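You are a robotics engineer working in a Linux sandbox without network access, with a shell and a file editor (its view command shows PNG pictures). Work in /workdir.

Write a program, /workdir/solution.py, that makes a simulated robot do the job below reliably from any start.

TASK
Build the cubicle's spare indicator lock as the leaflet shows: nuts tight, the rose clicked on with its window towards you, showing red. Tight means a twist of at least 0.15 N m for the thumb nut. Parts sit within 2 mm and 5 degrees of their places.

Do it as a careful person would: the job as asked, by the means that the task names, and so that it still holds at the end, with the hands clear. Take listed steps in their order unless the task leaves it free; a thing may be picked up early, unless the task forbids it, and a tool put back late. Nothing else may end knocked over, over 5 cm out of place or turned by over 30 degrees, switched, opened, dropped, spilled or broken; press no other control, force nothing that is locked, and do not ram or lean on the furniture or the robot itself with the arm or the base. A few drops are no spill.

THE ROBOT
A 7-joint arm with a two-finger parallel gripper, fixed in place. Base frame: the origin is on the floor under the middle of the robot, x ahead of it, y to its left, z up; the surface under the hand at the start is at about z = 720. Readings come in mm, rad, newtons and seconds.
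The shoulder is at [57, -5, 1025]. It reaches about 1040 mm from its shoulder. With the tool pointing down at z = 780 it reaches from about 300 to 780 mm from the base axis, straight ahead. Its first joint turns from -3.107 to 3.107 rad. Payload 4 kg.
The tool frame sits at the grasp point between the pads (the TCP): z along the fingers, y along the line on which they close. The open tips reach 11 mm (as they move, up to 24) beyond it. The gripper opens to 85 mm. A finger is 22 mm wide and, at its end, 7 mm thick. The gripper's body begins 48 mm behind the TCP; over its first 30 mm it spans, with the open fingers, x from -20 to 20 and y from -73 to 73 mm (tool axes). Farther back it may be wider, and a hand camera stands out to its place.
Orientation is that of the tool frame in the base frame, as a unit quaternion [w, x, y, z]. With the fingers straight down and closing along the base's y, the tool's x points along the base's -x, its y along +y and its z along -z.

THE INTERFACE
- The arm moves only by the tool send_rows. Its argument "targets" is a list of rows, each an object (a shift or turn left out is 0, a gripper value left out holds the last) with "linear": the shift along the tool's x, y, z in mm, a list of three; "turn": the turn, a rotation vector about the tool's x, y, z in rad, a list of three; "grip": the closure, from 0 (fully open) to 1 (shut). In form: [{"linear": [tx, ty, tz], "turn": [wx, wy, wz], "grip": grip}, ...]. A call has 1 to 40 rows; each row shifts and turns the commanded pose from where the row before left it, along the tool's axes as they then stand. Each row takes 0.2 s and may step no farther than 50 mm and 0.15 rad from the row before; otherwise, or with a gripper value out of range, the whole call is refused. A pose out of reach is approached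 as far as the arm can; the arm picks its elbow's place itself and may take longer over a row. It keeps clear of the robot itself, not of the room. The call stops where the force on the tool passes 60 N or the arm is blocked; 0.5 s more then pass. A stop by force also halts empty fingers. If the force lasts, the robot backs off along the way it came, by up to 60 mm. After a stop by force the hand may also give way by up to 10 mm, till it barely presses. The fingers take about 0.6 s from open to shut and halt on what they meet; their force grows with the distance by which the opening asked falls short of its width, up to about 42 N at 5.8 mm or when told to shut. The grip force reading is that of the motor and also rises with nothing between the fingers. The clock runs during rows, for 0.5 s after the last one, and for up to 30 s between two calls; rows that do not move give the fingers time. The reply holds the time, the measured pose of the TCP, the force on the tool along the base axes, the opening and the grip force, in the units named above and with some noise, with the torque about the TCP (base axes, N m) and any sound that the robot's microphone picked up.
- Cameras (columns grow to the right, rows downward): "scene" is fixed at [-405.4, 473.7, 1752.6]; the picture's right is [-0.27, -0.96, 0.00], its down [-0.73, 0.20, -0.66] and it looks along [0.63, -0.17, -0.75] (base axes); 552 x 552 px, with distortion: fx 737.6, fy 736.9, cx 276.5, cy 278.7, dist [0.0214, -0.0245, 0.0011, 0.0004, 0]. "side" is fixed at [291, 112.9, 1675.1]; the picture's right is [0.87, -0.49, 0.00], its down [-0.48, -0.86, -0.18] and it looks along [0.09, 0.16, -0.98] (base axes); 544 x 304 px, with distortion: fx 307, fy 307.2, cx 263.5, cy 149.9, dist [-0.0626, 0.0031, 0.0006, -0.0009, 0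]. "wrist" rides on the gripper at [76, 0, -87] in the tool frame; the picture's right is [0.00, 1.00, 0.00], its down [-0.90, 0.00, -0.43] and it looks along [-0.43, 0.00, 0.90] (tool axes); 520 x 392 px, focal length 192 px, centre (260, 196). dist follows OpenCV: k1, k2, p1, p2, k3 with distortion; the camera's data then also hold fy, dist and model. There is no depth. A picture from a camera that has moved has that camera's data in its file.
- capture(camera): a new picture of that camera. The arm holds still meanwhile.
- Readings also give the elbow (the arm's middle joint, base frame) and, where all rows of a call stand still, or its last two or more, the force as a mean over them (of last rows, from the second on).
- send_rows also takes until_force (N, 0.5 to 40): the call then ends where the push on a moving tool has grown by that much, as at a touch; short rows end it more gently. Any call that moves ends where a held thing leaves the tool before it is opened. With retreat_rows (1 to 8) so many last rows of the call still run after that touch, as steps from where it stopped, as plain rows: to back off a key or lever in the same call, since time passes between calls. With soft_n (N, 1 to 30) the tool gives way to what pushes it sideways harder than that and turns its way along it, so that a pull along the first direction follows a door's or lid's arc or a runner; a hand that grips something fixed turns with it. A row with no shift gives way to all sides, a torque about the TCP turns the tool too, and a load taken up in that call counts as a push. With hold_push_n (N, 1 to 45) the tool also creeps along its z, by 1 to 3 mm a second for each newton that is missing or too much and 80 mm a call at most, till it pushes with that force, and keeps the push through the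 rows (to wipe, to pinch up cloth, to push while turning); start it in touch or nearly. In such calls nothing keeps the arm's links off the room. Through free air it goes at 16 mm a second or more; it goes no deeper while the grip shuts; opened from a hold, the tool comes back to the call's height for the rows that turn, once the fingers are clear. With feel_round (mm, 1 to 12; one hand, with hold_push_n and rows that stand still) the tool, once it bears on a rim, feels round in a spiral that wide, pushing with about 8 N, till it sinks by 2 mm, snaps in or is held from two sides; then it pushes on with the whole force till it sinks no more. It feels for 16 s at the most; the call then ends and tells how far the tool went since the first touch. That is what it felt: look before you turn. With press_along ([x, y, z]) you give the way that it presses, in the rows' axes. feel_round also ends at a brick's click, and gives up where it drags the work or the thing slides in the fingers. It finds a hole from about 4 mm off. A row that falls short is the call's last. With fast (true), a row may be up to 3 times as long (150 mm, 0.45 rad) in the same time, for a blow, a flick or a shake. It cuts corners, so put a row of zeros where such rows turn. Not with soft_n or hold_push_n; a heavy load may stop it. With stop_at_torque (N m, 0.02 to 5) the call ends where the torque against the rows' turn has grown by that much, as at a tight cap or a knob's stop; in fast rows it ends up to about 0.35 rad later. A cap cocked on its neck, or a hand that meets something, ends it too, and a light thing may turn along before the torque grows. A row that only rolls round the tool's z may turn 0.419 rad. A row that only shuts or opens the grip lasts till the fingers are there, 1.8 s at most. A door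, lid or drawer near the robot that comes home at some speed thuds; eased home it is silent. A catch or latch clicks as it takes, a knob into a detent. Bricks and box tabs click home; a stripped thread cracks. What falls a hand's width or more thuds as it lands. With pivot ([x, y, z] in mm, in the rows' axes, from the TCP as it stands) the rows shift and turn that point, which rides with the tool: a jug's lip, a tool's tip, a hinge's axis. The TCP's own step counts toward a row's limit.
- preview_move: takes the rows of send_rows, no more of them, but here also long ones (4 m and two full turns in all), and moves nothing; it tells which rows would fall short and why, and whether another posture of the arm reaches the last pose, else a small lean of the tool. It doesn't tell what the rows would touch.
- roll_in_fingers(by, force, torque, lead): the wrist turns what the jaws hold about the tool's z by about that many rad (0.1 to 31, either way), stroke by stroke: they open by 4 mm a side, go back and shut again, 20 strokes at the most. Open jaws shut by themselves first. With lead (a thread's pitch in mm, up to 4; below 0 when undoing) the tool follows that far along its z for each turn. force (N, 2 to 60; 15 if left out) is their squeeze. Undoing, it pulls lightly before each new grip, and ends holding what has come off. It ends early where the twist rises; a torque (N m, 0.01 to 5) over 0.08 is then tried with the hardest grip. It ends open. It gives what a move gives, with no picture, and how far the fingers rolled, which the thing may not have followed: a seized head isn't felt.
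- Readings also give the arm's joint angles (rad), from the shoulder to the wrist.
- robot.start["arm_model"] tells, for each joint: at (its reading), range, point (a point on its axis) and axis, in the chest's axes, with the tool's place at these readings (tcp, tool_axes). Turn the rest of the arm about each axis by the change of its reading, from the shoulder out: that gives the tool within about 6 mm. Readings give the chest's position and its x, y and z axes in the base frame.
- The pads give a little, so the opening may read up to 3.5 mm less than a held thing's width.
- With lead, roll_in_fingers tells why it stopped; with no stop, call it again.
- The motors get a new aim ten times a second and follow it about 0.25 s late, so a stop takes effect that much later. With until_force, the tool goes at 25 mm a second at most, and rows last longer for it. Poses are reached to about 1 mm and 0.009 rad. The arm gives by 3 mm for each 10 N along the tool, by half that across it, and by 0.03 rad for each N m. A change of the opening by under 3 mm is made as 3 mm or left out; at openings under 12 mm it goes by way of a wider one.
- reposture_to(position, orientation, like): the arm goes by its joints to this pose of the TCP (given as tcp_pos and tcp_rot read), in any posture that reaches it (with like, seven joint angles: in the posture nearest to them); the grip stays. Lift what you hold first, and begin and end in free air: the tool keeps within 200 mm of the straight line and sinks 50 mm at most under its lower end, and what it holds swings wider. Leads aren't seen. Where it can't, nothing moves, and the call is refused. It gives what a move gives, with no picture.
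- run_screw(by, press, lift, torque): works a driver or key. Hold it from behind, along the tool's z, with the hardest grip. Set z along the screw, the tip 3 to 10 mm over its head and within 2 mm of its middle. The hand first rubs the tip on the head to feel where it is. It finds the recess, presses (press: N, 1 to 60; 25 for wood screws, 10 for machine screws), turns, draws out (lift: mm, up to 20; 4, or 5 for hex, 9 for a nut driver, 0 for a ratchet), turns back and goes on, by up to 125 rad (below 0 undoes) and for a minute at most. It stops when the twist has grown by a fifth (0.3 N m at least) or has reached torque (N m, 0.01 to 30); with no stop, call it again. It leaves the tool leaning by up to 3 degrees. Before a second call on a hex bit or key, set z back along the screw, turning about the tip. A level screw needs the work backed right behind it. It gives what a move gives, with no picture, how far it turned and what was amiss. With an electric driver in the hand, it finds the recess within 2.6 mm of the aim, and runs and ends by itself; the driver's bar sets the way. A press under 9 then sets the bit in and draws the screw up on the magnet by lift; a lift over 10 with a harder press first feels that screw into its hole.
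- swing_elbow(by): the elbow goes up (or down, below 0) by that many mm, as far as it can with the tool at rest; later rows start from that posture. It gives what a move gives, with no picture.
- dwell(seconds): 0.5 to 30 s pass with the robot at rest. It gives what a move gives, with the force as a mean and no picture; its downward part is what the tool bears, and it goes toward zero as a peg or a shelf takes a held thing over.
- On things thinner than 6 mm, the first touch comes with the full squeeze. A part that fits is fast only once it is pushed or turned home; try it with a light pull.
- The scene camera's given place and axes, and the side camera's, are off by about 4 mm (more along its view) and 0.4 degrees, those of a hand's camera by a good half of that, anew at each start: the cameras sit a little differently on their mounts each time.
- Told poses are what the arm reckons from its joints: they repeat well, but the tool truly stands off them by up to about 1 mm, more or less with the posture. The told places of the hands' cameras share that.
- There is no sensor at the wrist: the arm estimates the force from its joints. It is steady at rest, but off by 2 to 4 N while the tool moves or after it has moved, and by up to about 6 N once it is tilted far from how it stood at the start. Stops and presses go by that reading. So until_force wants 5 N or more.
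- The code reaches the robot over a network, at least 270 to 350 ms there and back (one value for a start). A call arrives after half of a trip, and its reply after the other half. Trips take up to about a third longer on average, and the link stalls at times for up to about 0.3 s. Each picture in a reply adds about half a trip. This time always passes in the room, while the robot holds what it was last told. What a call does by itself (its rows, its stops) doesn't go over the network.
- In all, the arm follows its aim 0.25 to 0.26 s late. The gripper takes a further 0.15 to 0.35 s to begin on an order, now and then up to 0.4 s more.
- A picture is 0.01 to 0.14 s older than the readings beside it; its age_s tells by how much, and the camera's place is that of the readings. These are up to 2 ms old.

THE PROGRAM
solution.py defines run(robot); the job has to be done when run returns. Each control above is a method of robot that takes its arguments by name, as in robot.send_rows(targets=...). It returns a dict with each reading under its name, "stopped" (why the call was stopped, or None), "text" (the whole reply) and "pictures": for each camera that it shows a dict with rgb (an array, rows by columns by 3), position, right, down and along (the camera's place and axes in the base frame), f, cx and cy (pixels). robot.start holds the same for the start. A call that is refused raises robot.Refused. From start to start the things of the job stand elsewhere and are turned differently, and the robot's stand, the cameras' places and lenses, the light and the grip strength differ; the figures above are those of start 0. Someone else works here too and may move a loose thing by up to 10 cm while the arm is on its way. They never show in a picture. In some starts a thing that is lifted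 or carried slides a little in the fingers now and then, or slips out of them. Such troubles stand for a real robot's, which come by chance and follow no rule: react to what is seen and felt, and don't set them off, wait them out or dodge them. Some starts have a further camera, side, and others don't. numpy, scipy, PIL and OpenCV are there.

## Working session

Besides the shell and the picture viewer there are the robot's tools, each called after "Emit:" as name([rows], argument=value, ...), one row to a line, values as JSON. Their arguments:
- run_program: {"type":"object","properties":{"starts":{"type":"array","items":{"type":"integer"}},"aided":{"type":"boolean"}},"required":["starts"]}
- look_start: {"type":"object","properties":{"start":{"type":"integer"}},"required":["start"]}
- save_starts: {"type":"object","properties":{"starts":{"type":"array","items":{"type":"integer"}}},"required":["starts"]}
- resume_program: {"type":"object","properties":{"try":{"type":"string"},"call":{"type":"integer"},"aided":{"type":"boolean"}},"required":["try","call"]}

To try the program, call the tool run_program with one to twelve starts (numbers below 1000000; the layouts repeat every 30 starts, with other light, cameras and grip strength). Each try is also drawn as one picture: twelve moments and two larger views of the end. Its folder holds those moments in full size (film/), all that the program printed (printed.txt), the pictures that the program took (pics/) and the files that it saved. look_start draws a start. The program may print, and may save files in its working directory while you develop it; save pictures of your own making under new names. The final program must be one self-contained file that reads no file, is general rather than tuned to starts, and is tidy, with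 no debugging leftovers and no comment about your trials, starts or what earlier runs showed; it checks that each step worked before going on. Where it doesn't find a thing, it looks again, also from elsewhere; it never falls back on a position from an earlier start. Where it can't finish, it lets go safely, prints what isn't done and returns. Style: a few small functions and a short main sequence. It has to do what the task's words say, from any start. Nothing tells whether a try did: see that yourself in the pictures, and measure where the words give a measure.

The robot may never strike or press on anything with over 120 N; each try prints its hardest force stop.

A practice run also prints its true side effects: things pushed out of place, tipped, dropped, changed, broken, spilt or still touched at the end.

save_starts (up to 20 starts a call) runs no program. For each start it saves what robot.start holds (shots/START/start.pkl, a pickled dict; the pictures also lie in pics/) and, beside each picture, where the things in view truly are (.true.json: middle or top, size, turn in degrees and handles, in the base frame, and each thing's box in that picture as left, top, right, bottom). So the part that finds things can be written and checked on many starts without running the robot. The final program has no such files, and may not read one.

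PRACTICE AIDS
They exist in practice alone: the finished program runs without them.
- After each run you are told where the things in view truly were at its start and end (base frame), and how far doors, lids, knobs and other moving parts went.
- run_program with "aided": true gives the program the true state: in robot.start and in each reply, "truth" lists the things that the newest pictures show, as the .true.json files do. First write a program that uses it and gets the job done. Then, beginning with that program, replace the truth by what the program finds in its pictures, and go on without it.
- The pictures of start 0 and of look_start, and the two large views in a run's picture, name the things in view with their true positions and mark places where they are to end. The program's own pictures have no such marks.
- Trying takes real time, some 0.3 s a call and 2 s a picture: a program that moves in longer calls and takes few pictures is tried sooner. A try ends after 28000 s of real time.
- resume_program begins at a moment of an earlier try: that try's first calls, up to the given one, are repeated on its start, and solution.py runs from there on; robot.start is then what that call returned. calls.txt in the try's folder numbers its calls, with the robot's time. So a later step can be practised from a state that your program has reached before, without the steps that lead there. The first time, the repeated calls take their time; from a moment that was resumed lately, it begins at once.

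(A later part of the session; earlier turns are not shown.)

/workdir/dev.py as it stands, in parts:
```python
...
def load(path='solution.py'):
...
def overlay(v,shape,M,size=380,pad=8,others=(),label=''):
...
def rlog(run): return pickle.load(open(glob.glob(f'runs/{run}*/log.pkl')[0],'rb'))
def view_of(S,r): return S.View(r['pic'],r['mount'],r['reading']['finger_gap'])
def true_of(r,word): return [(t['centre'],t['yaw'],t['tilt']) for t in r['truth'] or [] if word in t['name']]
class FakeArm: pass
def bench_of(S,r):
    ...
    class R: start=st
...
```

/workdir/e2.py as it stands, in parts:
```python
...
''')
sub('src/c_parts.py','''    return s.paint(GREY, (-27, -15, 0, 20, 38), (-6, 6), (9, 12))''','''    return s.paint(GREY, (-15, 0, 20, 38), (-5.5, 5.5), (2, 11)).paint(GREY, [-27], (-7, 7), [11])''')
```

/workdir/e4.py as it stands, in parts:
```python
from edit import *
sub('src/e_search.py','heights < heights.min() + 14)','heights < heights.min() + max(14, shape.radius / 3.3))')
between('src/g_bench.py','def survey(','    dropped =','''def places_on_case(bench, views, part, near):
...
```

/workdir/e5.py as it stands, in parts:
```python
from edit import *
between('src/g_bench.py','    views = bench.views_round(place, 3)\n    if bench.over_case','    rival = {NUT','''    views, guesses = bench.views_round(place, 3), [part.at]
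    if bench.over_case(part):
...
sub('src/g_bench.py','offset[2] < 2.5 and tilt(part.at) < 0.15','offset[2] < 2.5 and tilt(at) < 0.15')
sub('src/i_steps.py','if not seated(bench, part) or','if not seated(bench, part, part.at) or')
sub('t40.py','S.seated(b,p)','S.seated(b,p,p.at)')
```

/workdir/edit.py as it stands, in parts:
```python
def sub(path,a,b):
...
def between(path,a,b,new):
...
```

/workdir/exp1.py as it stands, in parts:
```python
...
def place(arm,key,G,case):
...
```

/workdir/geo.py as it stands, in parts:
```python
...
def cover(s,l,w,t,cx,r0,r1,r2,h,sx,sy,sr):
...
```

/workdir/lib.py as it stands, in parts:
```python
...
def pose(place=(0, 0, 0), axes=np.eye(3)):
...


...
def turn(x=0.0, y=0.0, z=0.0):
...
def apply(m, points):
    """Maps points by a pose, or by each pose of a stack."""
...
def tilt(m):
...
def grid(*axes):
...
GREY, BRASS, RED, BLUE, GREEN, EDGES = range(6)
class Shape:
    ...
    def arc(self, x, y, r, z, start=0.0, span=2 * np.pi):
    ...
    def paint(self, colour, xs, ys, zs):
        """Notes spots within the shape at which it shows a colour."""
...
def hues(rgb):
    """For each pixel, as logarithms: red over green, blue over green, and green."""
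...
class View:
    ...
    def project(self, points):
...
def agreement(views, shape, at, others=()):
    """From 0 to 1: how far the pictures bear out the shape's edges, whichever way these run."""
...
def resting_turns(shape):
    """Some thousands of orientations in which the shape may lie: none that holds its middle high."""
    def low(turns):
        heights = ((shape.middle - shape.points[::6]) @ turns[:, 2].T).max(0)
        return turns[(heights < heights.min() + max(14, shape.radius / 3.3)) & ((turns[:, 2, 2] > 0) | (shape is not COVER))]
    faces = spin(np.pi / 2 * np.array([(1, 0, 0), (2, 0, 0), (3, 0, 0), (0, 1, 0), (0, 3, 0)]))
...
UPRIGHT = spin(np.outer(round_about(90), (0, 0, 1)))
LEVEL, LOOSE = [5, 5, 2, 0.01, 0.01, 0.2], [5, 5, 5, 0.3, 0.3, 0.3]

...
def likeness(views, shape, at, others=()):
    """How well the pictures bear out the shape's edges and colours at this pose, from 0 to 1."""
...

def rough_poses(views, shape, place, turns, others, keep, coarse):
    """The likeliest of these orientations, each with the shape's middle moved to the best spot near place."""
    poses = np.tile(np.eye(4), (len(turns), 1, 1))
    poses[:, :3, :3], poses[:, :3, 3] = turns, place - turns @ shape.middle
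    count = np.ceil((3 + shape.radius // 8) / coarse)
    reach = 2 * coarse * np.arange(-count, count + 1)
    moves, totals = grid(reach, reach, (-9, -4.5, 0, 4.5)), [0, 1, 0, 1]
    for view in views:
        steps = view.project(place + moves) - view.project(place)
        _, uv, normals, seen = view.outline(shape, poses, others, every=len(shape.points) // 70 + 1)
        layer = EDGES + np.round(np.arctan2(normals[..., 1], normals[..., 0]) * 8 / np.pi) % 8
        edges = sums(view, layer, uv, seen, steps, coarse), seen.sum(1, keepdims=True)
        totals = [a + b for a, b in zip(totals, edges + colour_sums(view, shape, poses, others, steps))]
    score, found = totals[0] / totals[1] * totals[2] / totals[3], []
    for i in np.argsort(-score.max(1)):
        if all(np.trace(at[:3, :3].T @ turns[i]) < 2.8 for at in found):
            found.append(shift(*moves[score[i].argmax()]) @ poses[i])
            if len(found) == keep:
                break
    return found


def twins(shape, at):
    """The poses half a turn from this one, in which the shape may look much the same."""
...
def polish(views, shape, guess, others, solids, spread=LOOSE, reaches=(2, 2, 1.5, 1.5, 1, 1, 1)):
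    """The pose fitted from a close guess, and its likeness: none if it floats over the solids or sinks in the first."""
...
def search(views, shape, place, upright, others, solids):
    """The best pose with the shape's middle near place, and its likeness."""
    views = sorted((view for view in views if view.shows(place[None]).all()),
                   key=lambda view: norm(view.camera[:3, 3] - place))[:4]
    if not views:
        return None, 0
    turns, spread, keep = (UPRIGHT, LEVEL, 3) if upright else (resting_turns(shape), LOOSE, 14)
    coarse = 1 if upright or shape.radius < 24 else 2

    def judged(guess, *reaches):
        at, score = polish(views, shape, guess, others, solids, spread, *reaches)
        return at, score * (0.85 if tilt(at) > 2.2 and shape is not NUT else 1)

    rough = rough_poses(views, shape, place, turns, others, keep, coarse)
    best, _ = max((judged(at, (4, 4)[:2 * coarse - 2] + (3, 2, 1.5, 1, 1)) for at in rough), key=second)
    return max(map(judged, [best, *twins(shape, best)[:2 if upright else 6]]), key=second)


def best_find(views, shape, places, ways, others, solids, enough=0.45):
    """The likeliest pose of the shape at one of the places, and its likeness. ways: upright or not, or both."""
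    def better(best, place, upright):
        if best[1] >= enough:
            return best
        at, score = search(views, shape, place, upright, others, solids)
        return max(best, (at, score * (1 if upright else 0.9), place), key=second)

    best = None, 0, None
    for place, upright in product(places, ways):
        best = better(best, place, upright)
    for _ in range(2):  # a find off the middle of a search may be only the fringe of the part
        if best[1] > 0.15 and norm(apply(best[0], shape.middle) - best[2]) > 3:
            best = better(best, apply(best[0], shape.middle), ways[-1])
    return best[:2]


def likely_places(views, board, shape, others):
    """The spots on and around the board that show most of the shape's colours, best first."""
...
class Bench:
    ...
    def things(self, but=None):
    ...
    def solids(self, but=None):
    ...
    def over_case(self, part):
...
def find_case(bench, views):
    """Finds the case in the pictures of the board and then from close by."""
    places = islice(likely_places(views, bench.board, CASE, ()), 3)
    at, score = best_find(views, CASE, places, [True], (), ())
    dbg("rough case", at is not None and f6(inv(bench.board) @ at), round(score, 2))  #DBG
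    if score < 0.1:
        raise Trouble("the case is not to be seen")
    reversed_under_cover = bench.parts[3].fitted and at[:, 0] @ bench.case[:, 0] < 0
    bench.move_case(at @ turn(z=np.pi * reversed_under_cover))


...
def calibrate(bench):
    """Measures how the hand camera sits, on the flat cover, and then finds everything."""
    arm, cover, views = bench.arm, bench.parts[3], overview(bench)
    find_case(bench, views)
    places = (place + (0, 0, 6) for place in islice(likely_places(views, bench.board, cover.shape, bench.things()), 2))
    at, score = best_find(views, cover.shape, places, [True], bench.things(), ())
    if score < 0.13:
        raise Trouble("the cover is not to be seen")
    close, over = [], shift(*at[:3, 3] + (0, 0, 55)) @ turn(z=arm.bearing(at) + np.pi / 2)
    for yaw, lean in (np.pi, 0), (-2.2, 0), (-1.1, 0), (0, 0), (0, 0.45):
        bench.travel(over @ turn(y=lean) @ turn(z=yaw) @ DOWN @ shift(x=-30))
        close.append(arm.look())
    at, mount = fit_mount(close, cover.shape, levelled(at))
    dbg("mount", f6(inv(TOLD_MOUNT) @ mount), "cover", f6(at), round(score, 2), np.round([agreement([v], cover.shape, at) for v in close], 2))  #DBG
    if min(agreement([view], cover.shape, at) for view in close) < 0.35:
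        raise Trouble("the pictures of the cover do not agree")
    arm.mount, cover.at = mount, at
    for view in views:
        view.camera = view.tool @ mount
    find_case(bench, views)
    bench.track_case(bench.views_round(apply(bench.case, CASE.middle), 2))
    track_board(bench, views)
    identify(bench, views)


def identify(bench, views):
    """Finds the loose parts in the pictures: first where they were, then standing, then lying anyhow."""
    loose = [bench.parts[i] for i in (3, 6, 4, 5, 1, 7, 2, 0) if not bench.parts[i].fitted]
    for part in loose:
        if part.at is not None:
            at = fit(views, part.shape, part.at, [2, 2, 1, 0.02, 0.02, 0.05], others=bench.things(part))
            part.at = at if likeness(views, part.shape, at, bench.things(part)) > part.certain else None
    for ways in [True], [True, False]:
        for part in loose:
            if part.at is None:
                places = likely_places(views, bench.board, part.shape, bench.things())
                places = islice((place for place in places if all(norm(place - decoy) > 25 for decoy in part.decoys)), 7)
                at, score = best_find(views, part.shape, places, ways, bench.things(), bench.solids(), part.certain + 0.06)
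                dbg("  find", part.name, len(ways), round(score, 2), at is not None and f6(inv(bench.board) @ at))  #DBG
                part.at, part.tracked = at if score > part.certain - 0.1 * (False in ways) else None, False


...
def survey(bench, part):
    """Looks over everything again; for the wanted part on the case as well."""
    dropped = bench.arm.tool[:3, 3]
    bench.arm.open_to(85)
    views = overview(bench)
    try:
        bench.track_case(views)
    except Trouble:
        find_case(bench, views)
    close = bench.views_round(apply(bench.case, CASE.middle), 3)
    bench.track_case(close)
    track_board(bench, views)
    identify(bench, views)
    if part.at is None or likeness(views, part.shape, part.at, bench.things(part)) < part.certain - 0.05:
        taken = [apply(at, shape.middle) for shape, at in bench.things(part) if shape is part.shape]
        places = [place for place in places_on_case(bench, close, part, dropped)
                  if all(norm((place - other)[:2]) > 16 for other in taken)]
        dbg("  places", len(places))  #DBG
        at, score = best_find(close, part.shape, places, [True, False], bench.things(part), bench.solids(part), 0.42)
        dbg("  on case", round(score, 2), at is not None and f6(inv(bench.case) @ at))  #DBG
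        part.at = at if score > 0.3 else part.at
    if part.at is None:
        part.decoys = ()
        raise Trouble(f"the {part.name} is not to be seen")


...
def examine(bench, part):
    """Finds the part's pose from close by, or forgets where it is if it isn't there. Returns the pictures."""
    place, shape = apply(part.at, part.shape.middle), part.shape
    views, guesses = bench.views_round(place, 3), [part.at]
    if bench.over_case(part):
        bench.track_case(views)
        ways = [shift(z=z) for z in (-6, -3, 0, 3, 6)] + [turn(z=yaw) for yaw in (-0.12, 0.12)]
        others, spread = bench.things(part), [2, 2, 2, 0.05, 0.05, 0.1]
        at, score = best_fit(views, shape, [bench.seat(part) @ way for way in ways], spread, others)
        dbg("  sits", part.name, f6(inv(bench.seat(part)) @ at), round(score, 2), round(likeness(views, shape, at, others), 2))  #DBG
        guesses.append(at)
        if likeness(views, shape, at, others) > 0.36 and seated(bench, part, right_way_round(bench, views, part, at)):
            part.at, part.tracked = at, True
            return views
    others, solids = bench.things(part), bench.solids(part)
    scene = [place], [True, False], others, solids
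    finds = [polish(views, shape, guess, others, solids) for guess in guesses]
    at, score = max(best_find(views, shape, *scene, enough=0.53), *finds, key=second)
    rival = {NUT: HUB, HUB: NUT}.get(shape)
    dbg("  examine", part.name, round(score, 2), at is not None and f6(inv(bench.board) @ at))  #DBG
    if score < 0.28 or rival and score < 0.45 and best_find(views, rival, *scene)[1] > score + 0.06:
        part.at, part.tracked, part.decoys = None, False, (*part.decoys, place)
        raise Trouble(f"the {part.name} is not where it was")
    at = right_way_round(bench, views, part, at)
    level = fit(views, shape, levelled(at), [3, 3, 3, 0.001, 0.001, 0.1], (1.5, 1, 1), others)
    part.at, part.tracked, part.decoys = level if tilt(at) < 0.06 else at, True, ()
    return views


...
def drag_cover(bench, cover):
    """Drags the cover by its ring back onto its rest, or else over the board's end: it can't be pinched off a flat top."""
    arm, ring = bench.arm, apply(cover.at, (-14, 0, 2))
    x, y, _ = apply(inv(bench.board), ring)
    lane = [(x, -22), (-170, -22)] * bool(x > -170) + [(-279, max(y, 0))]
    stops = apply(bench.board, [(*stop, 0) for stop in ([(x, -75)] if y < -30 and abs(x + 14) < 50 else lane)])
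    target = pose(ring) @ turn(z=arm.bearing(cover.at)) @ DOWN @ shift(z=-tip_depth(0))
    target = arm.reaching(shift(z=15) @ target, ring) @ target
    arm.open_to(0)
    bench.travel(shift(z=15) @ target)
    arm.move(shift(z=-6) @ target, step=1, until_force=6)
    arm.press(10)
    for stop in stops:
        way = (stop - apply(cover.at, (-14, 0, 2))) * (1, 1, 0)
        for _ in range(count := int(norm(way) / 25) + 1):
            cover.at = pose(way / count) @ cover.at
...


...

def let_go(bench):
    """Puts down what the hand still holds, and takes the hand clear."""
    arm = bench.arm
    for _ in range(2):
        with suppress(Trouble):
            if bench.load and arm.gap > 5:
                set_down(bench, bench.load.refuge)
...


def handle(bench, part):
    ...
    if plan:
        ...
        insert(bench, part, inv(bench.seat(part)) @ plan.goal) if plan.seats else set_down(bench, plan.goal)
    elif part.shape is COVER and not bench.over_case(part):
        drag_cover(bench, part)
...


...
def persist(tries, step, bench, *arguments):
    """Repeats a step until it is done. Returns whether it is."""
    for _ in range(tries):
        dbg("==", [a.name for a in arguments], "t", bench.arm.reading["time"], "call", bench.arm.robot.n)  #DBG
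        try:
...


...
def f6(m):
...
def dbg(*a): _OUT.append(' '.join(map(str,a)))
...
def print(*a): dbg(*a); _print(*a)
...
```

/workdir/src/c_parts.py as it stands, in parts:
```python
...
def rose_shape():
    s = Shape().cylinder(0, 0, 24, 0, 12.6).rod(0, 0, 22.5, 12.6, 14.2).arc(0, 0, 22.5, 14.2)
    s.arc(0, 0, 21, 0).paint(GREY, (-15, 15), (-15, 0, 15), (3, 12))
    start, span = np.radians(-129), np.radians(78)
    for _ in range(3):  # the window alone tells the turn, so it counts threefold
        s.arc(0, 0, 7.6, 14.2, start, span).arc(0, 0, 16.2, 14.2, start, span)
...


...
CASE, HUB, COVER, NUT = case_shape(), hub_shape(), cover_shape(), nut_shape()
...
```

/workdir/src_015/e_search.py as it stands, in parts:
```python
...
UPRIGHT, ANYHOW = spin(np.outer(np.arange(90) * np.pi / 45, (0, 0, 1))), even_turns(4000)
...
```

```bash
cd /workdir && python - <<'E'
from edit import *
sub('src/i_steps.py','''    arm, ring = bench.arm, apply(cover.at, (-14, 0, 2))
''','''    downhill = cover.at[:3, 2] * (1, 1, 0)
    arm, ring = bench.arm, apply(cover.at, (-14, 0, 2)) + 15 * downhill
''')
sub('src/i_steps.py','elif part.shape is COVER and not bench.over_case(part):','elif part.shape is COVER and (tilt(part.at) > 0.6 or not bench.over_case(part)):')
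sub('src/i_steps.py','''    """Repeats a step until it is done. Returns whether it is."""
    for _ in range(tries):
''','''    """Repeats a step until it is done or keeps meeting the same trouble. Returns whether it is done."""
    troubles = []
    for _ in range(tries):
''')
sub('src/i_steps.py','''            let_go(bench)
    return False
''','''            let_go(bench)
            troubles.append(str(trouble))
            if troubles[-5:] == troubles[-1:] * 5:
                break
    return False
''')
sub('src/e_search.py','max(14, shape.radius / 3.3)','max(17.5, shape.radius / 3.3)')
sub('src/c_parts.py','''    s.arc(0, 0, 21, 0).paint(GREY, (-15, 15), (-15, 0, 15), (3, 12))
''','''    s.arc(0, 0, 21, 0).paint(GREY, (-15, 15), (-15, 0, 15), (3, 12))
    s.paint(GREY, (-21.5, 21.5), [0], [6]).paint(GREY, [0], (-21.5, 21.5), [6])
''')
E
./mk.sh lib.py tail.py; cat mkex.py t43.py; python - <<'E'
from dev import *
L=rlog('023_start14')
for r in L:
    t=true_of(r,'rose')
    if r['n']>600 and ('examine' in r['tag'] or r['tag'][2:3]==['views_round']): print(r['n'],r['tag'][2:5],t)
E
```

```text
"""collects examine triples -> ex.pkl"""
import pickle,glob,re,sys
import numpy as np
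out=[]
for f in sorted(sum([glob.glob(f'runs/{p}_*/log.pkl') for p in sys.argv[2:]],[])):
    L=pickle.load(open(f,'rb')); run=f.split('/')[1]
    i=0
    while i<len(L)-2:
        if all('examine' in r['tag'] for r in L[i:i+3]):
            r=L[i]; name=[k for k,(a,ft) in r['parts'].items() if not ft][0]
            out.append(dict(run=run,n=r['n'],name=name,recs=L[i:i+3],after=L[i+3]['parts'][name][0] if i+3<len(L) else None)); i+=3
        else: i+=1
pickle.dump(out,open(sys.argv[1],'wb')); print(len(out))
"""offline survey on logged pictures: RUN N (first capture at or after N)"""
from dev import *
import time,resource
S=load('lib.py')
for a in sys.argv[1:]:
    run,n=a.split(':'); L=[r for r in rlog(run) if r['n']>=int(n) and 'survey' in r['tag']][:11]
    b=bench_of(S,L[0]); p=[p for p in b.parts if not p.fitted][0]; V=[view_of(S,r) for r in L]
    class A: tool=V[0].tool; open_to=lambda s,g:0
    b.arm=A(); tr=[t for r in L for t in r['truth'] if p.name.split()[-1] in t['name']]; 
    b.arm.tool=S.pose(np.array(tr[0]['centre'])+(12,-9,30))
    S.overview=lambda b:V[:8]; b.views_round=lambda *a:V[8:]; S._OUT.clear(); t0=time.time()
    try: S.survey(b,p); S.examine(b,p)
    except S.Trouble as x: print(x)
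    print(a,p.name,'true',S.apply(S.inv(b.board),tr[-1]['centre']).round(),tr[-1]['tilt'],f'{time.time()-t0:.0f}s'); print('\n'.join(l for l in S._OUT if 'case ' not in l[:8] and 'board' not in l).replace('np.float64',''))
    del V,L
print('maxrss',resource.getrusage(0).ru_maxrss//1024)
620 ['views_round', 'survey', 'down'] [([600.0, 120.0, 736.0], -60.0, 180)]
622 ['views_round', 'survey', 'down'] [([600.0, 120.0, 736.0], -60.0, 180)]
624 ['views_round', 'survey', 'down'] [([600.0, 120.0, 736.0], -60.0, 180)]
627 ['views_round', 'examine', 'examine'] [([600.0, 120.0, 736.0], -60.0, 180)]
629 ['views_round', 'examine', 'examine'] [([600.0, 120.0, 736.0], -60.0, 180)]
631 ['views_round', 'examine', 'examine'] [([600.0, 120.0, 736.0], -60.0, 180)]
650 ['views_round', 'survey', 'fit_part'] [([600.0, 120.0, 736.0], -60.0, 180)]
652 ['views_round', 'survey', 'fit_part'] [([600.0, 120.0, 736.0], -60.0, 180)]
654 ['views_round', 'survey', 'fit_part'] [([600.0, 120.0, 736.0], -60.0, 180)]
657 ['views_round', 'examine', 'examine'] [([600.0, 120.0, 736.0], -60.0, 180)]
659 ['views_round', 'examine', 'examine'] [([600.0, 120.0, 736.0], -60.0, 180)]
661 ['views_round', 'examine', 'examine'] [([600.0, 120.0, 736.0], -60.0, 180)]
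680 ['views_round', 'examine', 'examine'] [([595.0, 121.0, 736.0], -144.0, 0)]
682 ['views_round', 'examine', 'examine'] [([595.0, 121.0, 736.0], -144.0, 0)]
684 ['views_round', 'examine', 'examine'] [([595.0, 121.0, 736.0], -144.0, 0)]
707 ['views_round', 'survey', 'fit_part'] [([595.0, 121.0, 736.0], -144.0, 0)]
709 ['views_round', 'survey', 'fit_part'] [([595.0, 121.0, 736.0], -144.0, 0)]
711 ['views_round', 'survey', 'fit_part'] [([595.0, 121.0, 736.0], -144.0, 0)]
732 ['views_round', 'survey', 'fit_part'] [([595.0, 121.0, 736.0], -144.0, 0)]
734 ['views_round', 'survey', 'fit_part'] [([595.0, 121.0, 736.0], -144.0, 0)]
736 ['views_round', 'survey', 'fit_part'] [([595.0, 121.0, 736.0], -144.0, 0)]
757 ['views_round', 'survey', 'fit_part'] [([595.0, 121.0, 736.0], -144.0, 0)]
759 ['views_round', 'survey', 'fit_part'] [([595.0, 121.0, 736.0], -144.0, 0)]
761 ['views_round', 'survey', 'fit_part'] [([595.0, 121.0, 736.0], -144.0, 0)]
764 ['views_round', 'examine', 'examine'] [([595.0, 121.0, 736.0], -144.0, 0)]
766 ['views_round', 'examine', 'examine'] [([595.0, 121.0, 736.0], -144.0, 0)]
768 ['views_round', 'examine', 'examine'] [([595.0, 121.0, 736.0], -144.0, 0)]
789 ['views_round', 'survey', 'fit_part'] [([595.0, 121.0, 736.0], -144.0, 0)]
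791 ['views_round', 'survey', 'fit_part'] [([595.0, 121.0, 736.0], -144.0, 0)]
793 ['views_round', 'survey', 'fit_part'] [([595.0, 121.0, 736.0], -144.0, 0)]
796 ['views_round', 'examine', 'examine'] [([595.0, 121.0, 736.0], -144.0, 0)]
798 ['views_round', 'examine', 'examine'] [([595.0, 121.0, 736.0], -144.0, 0)]
800 ['views_round', 'examine', 'examine'] [([595.0, 121.0, 736.0], -144.0, 0)]
805 ['views_round', 'examine', 'examine'] [([595.0, 121.0, 736.0], -144.0, 0)]
807 ['views_round', 'examine', 'examine'] [([595.0, 121.0, 736.0], -144.0, 0)]
809 ['views_round', 'examine', 'examine'] [([595.0, 121.0, 736.0], -144.0, 0)]
814 ['views_round', 'examine', 'examine'] [([595.0, 121.0, 736.0], -144.0, 0)]
816 ['views_round', 'examine', 'examine'] [([595.0, 121.0, 736.0], -144.0, 0)]
818 ['views_round', 'examine', 'examine'] [([595.0, 121.0, 736.0], -144.0, 0)]
823 ['views_round', 'examine', 'examine'] [([595.0, 121.0, 736.0], -144.0, 0)]
825 ['views_round', 'examine', 'examine'] [([595.0, 121.0, 736.0], -144.0, 0)]
827 ['views_round', 'examine', 'examine'] [([595.0, 121.0, 736.0], -144.0, 0)]
832 ['views_round', 'examine', 'examine'] [([595.0, 121.0, 736.0], -144.0, 0)]
834 ['views_round', 'examine', 'examine'] [([595.0, 121.0, 736.0], -144.0, 0)]
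836 ['views_round', 'examine', 'examine'] [([595.0, 121.0, 736.0], -144.0, 0)]
841 ['views_round', 'examine', 'examine'] [([595.0, 121.0, 736.0], -144.0, 0)]
843 ['views_round', 'examine', 'examine'] [([595.0, 121.0, 736.0], -144.0, 0)]
845 ['views_round', 'examine', 'examine'] [([595.0, 121.0, 736.0], -144.0, 0)]
850 ['views_round', 'examine', 'examine'] [([595.0, 121.0, 736.0], -144.0, 0)]
852 ['views_round', 'examine', 'examine'] [([595.0, 121.0, 736.0], -144.0, 0)]
854 ['views_round', 'examine', 'examine'] [([595.0, 121.0, 736.0], -144.0, 0)]
859 ['views_round', 'examine', 'examine'] [([595.0, 121.0, 736.0], -144.0, 0)]
861 ['views_round', 'examine', 'examine'] [([595.0, 121.0, 736.0], -144.0, 0)]
863 ['views_round', 'examine', 'examine'] [([595.0, 121.0, 736.0], -144.0, 0)]
868 ['views_round', 'examine', 'examine'] [([595.0, 121.0, 736.0], -144.0, 0)]
870 ['views_round', 'examine', 'examine'] [([595.0, 121.0, 736.0], -144.0, 0)]
872 ['views_round', 'examine', 'examine'] [([595.0, 121.0, 736.0], -144.0, 0)]
877 ['views_round', 'examine', 'examine'] [([595.0, 121.0, 736.0], -144.0, 0)]
879 ['views_round', 'examine', 'examine'] [([595.0, 121.0, 736.0], -144.0, 0)]
881 ['views_round', 'examine', 'examine'] [([595.0, 121.0, 736.0], -144.0, 0)]
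886 ['views_round', 'examine', 'examine'] [([595.0, 121.0, 736.0], -144.0, 0)]
888 ['views_round', 'examine', 'examine'] [([595.0, 121.0, 736.0], -144.0, 0)]
890 ['views_round', 'examine', 'examine'] [([595.0, 121.0, 736.0], -144.0, 0)]
```

```bash
cd /workdir && export OMP_NUM_THREADS=1 OPENBLAS_NUM_THREADS=1 && cat > t48.py <<'E'
from dev import *
S=load('lib.py'); L=rlog('023_start14'); R=[r for r in L if r['n'] in (680,682,684)]
b=bench_of(S,R[0]); V=[view_of(S,r) for r in R]; p=b.parts[7]
g=S.pose((596.3,119.5,b.board[2,3]))@S.turn(z=np.radians(-144))
at,sc=S.polish(V,S.ROSE,g,b.things(p),b.solids(p)); print(f6(S.inv(g)@at),sc,S.agreement(V,S.ROSE,at))
print(S.hues(V[0].rgb)[tuple(V[0].project(S.apply(at,(0,8,14))).round().astype(int)[::-1])])
ims=[overlay(v,S.ROSE,at,pad=40) for v in V]+[cv2.resize(v.rgb[...,::-1],(380,286)) for v in V]
grid(ims,3) if False else None
W=np.zeros((680,1150,3),np.uint8)
for i,im in enumerate(ims): y,x=(i//3)*385,(i%3)*383; W[y:y+im.shape[0],x:x+im.shape[1]]=im[:680-y]
cv2.imwrite('v/a.png',W)
E
python t48.py
```

```text
[-0.1, -0.66, 0.34, -0.35, 0.62, 0.12] 0.5718246186280866 0.5718246186280866
[ 0.1249702  -0.08768296  3.9874003 ]
```

View /workdir/v/a.png

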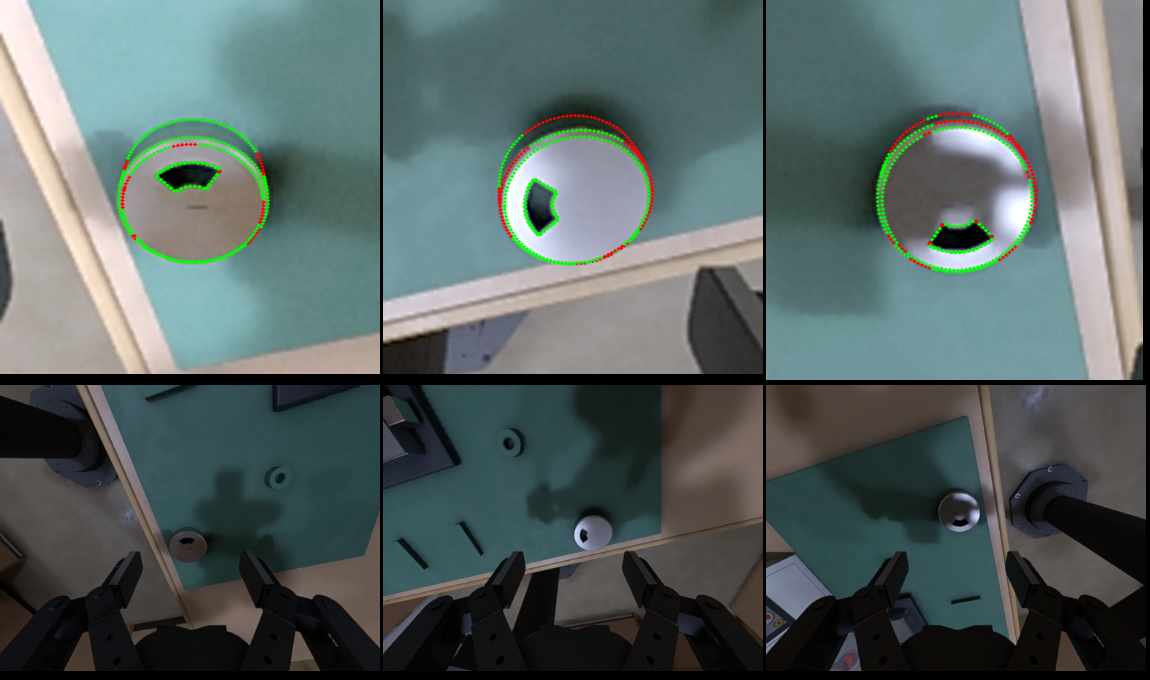

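```bash
cd /workdir && export OMP_NUM_THREADS=1 OPENBLAS_NUM_THREADS=1 && cat > t49.py <<'E'
from dev import *
S=load('lib.py'); L=rlog('023_start14'); 
for n0 in 690,715:
    R=[r for r in L if r['n']>=n0 and 'overview' in r['tag']][:8]
    b=bench_of(S,R[0]); V=[view_of(S,r) for r in R]; p=b.parts[7]; p.at=None
    g=S.pose((596.3,119.5,b.board[2,3]))@S.turn(z=np.radians(-144)); print([r['n'] for r in R],'true',f6(S.inv(b.board)@g))
    at,sc=S.polish(V,S.ROSE,g,b.things(p),b.solids(p)); print(f6(S.inv(g)@at),sc)
    for pl in S.islice(S.likely_places(V,b.board,S.ROSE,b.things()),7):
        at,sc=S.search(V,S.ROSE,pl,True,b.things(),b.solids()); print(S.apply(S.inv(b.board),pl).round(),round(sc,2),at is not None and f6(S.inv(b.board)@at))
E
python t49.py
```

```text
[691, 693, 695, 697, 699, 701, 703, 705] true [202.48, -103.7, 0.04, 0.0, -0.01, -98.93]
[-0.49, -0.64, 0.25, -0.76, 0.01, 0.45] 0.5600146812549193
[ 204. -108.    7.] 0.46 [202.17, -102.86, 0.97, -0.22, 0.41, -98.56]
[ 180. -120.    7.] 0.07 [195.13, -120.27, -3.99, -0.19, -0.06, -19.34]
[192. -84.   7.] 0.07 [195.31, -98.38, 2.93, 0.37, -0.49, -156.98]
[ 186. -156.    7.] 0.08 [187.38, -150.57, -1.7, -0.53, 0.5, -169.19]
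[ 204. -135.    7.] 0.07 [204.81, -117.31, 1.21, 0.33, 0.01, 18.7]
[  60. -156.    7.] 0.06 [59.71, -151.9, -3.2, -0.1, 0.2, 160.94]
[-237. -156.    7.] 0.06 [-241.09, -154.19, -6.64, -0.05, 0.11, 159.09]
[716, 718, 720, 722, 724, 726, 728, 730] true [201.06, -103.69, 0.04, 0.0, -0.01, -98.93]
[-0.53, -0.37, 0.4, -0.3, 0.17, 0.61] 0.546000976399489
[ 204. -108.    7.] 0.0 [198.47, -107.71, -7.24, -0.02, 0.07, -102.09]
[ 180. -120.    7.] 0.09 [194.95, -116.34, 2.34, -0.32, -0.03, -17.93]
[183. -90.   7.] 0.08 [194.39, -97.57, 0.43, 0.12, -0.16, -112.16]
[ 204. -135.    7.] 0.07 [201.92, -119.94, 0.05, 0.17, -0.01, 28.15]
[ 186. -156.    7.] 0.09 [187.56, -152.34, -4.32, 0.37, 0.24, 179.73]
[  60. -156.    7.] 0.06 [59.08, -151.34, -2.76, 0.29, -0.02, 160.05]
[-240. -156.    7.] 0.07 [-241.08, -151.73, -3.07, 0.32, 0.21, -176.66]
```

```bash
cd /workdir && export OMP_NUM_THREADS=1 OPENBLAS_NUM_THREADS=1 && python - <<'E'
from edit import *
sub('src/c_parts.py','''    s.arc(0, 0, 21, 0).paint(GREY, (-15, 15), (-15, 0, 15), (3, 12))
''','''    s.arc(0, 0, 21, 0).paint(GREY, (-15, 15), (-15, 0, 15), (3, 12)).paint(GREY, (-6, 6), (-2, 11), (3, 12))
''')
sub('src/e_search.py','''def rough_poses(views, shape, place, turns, others, keep, coarse):
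    """The likeliest of these orientations, each with the shape's middle moved to the best spot near place."""
''','''def rough_poses(views, shape, place, others, turns, heights, keep, coarse=1):
    """The likeliest of these orientations, each with the shape's middle moved to the best spot and height near place."""
''')
sub('src/e_search.py','grid(reach, reach, (-9, -4.5, 0, 4.5))','grid(reach, reach, heights)')
between('src/e_search.py','    turns, spread, keep = ','def best_find','''    coarse = 1 if upright or shape.radius < 24 else 2

    def judged(guess, *reaches):
        at, score = polish(views, shape, guess, others, solids, LEVEL if upright else LOOSE, *reaches)
        return at, score * (0.85 if tilt(at) > 2.2 and shape is not NUT else 1)

    if upright:
        rough = [at for heights in ([0], (-9, -4.5, 4.5)) for at in rough_poses(views, shape, place, others, UPRIGHT, heights, 3)]
    else:
        rough = rough_poses(views, shape, place, others, resting_turns(shape), (-9, -4.5, 0, 4.5), 14, coarse)
    best, _ = max((judged(at, (4, 4)[:2 * coarse - 2] + (3, 2, 1.5, 1, 1)) for at in rough), key=second)
    return max(map(judged, [best, *twins(shape, best)[:2 if upright else 6]]), key=second)


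''')
between('src/g_bench.py','    others, solids = bench.things(part), bench.solids(part)\n','        part.at, part.tracked, part.decoys = None','''    scene = bench.things(part), bench.solids(part)
    finds = [polish(views, shape, guess, *scene) for guess in guesses]
    at, score = max(best_find(views, shape, [place], ANYHOW, *scene, enough=0.53), *finds, key=second)
    if score < 0.28:  # it may have rolled or been pushed a little way
        nearby = (spot for spot in likely_places(views, bench.board, shape, scene[0]) if norm(spot - place) < 45)
        at, score = best_find(views, shape, islice(nearby, 2), ANYHOW, *scene)
    rival = {NUT: HUB, HUB: NUT}.get(shape)
    dbg("  examine", part.name, round(score, 2), at is not None and f6(inv(bench.board) @ at))  #DBG
    if score < 0.28 or rival and score < 0.45 and best_find(views, rival, [apply(at, shape.middle)], ANYHOW, *scene)[1] > score + 0.06:
''')
sub('src/g_bench.py','(1.5, 1, 1), others)\n    part.at, part.tracked, part.decoys = level','(1.5, 1, 1), scene[0])\n    part.at, part.tracked, part.decoys = level')
sub('src/g_bench.py','for ways in [True], [True, False]:','for ways in STANDING, ANYHOW:')
sub('src/g_bench.py','0.1 * (False in ways)','0.1 * (ways is ANYHOW)')
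sub('src/g_bench.py','places, [True, False], bench.things(part)','places, ANYHOW, bench.things(part)')
sub('src/g_bench.py','CASE, places, [True], (), ())','CASE, places, STANDING, (), ())')
sub('src/g_bench.py','places, [True], bench.things(), ())','places, STANDING, bench.things(), ())')
sub('src/e_search.py','LEVEL, LOOSE = ','STANDING, ANYHOW = [True], [True, False]  # whether each search at a place is for the shape upright\nLEVEL, LOOSE = ')
sub('src/e_search.py','and its likeness. ways: upright or not, or both."""','and its likeness."""')
E
./mk.sh lib.py tail.py; python t49.py | head -12; python mkex.py ex23.pkl 023; python t40.py rose,disc 023_start14:680,023_start14:6[05],023_start18,023_start9,023_start14:764 ex23.pkl | cut -c1-200
```

```text
[691, 693, 695, 697, 699, 701, 703, 705] true [202.48, -103.7, 0.04, 0.0, -0.01, -98.93]
[-0.49, -0.64, 0.25, -0.76, 0.01, 0.45] 0.5600146812549193
[ 204. -108.    7.] 0.46 [202.17, -102.86, 0.97, -0.22, 0.41, -98.56]
[ 180. -120.    7.] 0.08 [195.69, -116.65, 1.58, -0.26, -0.0, -18.62]
[192. -84.   7.] 0.09 [194.78, -99.05, 0.19, 0.2, 0.21, -85.71]
[ 186. -156.    7.] 0.08 [187.38, -150.57, -1.7, -0.53, 0.5, -169.19]
[ 204. -135.    7.] 0.07 [203.29, -120.17, -0.16, 0.2, 1.0, -109.99]
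[  60. -156.    7.] 0.06 [59.71, -151.9, -3.2, -0.1, 0.2, 160.94]
[-237. -156.    7.] 0.07 [-240.13, -149.38, 0.12, -0.35, -1.03, 162.35]
[716, 718, 720, 722, 724, 726, 728, 730] true [201.06, -103.69, 0.04, 0.0, -0.01, -98.93]
[-0.53, -0.37, 0.4, -0.3, 0.17, 0.61] 0.546000976399489
[ 204. -108.    7.] 0.46 [200.77, -103.19, 0.52, -0.21, 0.38, -98.34]
181
023_start14 680 rose T 0 | tilt 0 seated False d None |   examine rose 0.57    twins 0.57 [(0.39), (0.39), (0.32), (0.33), (0.33), (0.33), (0.57)] 20s
023_start14 764 rose T 0 | the rose is not where it was |   examine rose 0 False 23s
023_start18 497 disc T 0 | tilt 0 seated False d [0.0, 0.0] |   examine disc 0.69    twins 0.69 [(0.0), (0.0), (0.02), (0.0), (0.17), (0.0), (0.69)] 3s
023_start18 523 disc T 0 | tilt 0 seated True d [0.0, 0.0] |   twins 0.65 [(0.0), (0.0), (0.0), (0.0), (0.0), (0.5), (0.65)] 6s
023_start18 530 rose T 0 | tilt 0 seated False d [0.0, 0.0] |   examine rose 0.63    twins 0.63 [(0.44), (0.44), (0.38), (0.38), (0.38), (0.38), (0.63)] 5s
023_start18 560 rose T 180 | the rose is not where it was |   examine rose 0.14  41s
023_start18 592 rose T 180 | tilt 179 seated False d None |   examine rose 0.44    twins 0.58 [(0.54), (0.54), (0.39), (0.39), (0.42), (0.42), (0.58)] 18s
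023_start18 622 rose T 180 | tilt 179 seated False d [0.01, 0.7] |   examine rose 0.42    twins 0.54 [(0.5), (0.5), (0.37), (0.37), (0.4), (0.4), (0.55)] 17s
023_start18 649 rose T 180 | tilt 179 seated False d None |   examine rose 0.45    twins 0.45 [(0.39), (0.39), (0.55), (0.55), (0.6), (0.6), (0.46)] 19s
023_start18 681 rose T 180 | tilt 179 seated False d [0.01, 2.93] |   examine rose 0.41    twins 0.53 [(0.49), (0.49), (0.38), (0.38), (0.38), (0.39), (0.53)] 12s
023_start18 706 rose T 0 | tilt 0 seated False d [0.0, 0.0] |   examine rose 0.6    twins 0.67 [(0.44), (0.44), (0.42), (0.43), (0.43), (0.43), (0.67)] 11s
023_start18 742 rose T 0 | tilt 0 seated False d [0.0, 0.0] |   examine rose 0.64    twins 0.64 [(0.38), (0.38), (0.35), (0.35), (0.37), (0.37), (0.64)] 3s
023_start18 769 rose T 0 | tilt 0 seated True d None |   twins 0.67 [(0.37), (0.37), (0.4), (0.4), (0.4), (0.4), (0.67)] 5s
023_start9 490 disc T 34 | the disc is not where it was |   examine disc 0 False 8s
023_start9 522 disc T 34 | tilt 34 seated False d [0.0, 0.0] |   examine disc 0.64    twins 0.64 [(0.0), (0.0), (0.0), (0.0), (0.0), (0.49), (0.28)] 8s
023_start9 545 disc T 0 | tilt 0 seated False d [0.0, 0.0] |   examine disc 0.67    twins 0.67 [(0.0), (0.0), (0.01), (0.0), (0.15), (0.0), (0.67)] 2s
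023_start9 571 disc T 0 | tilt 1 seated True d [0.05, 0.0] |   twins 0.52 [(0.0), (0.0), (0.0), (0.0), (0.0), (0.39), (0.52)] 4s
023_start9 578 rose T 0 | tilt 0 seated False d [0.0, 0.0] |   examine rose 0.62    twins 0.62 [(0.41), (0.41), (0.36), (0.36), (0.36), (0.36), (0.62)] 3s
023_start9 604 rose T 0 | tilt 0 seated True d None |   twins 0.67 [(0.35), (0.35), (0.39), (0.39), (0.39), (0.39), (0.67)] 5s
maxrss 409
```

```bash
cd /workdir && export OMP_NUM_THREADS=1 OPENBLAS_NUM_THREADS=1 && python mkex.py ex22.pkl 022; python t40.py rose 022_start37 ex22.pkl | cut -c1-160 & python t40.py disc 022_start37 ex22.pkl | cut -c1-160; wait; cp lib.py solution.py; cp -r src src_024; free -m
```

```text
35
maxrss 142
maxrss 142
               total        used        free      shared  buff/cache   available
Mem:            3984         408        3152          13         653        3576
Swap:              0           0           0
```

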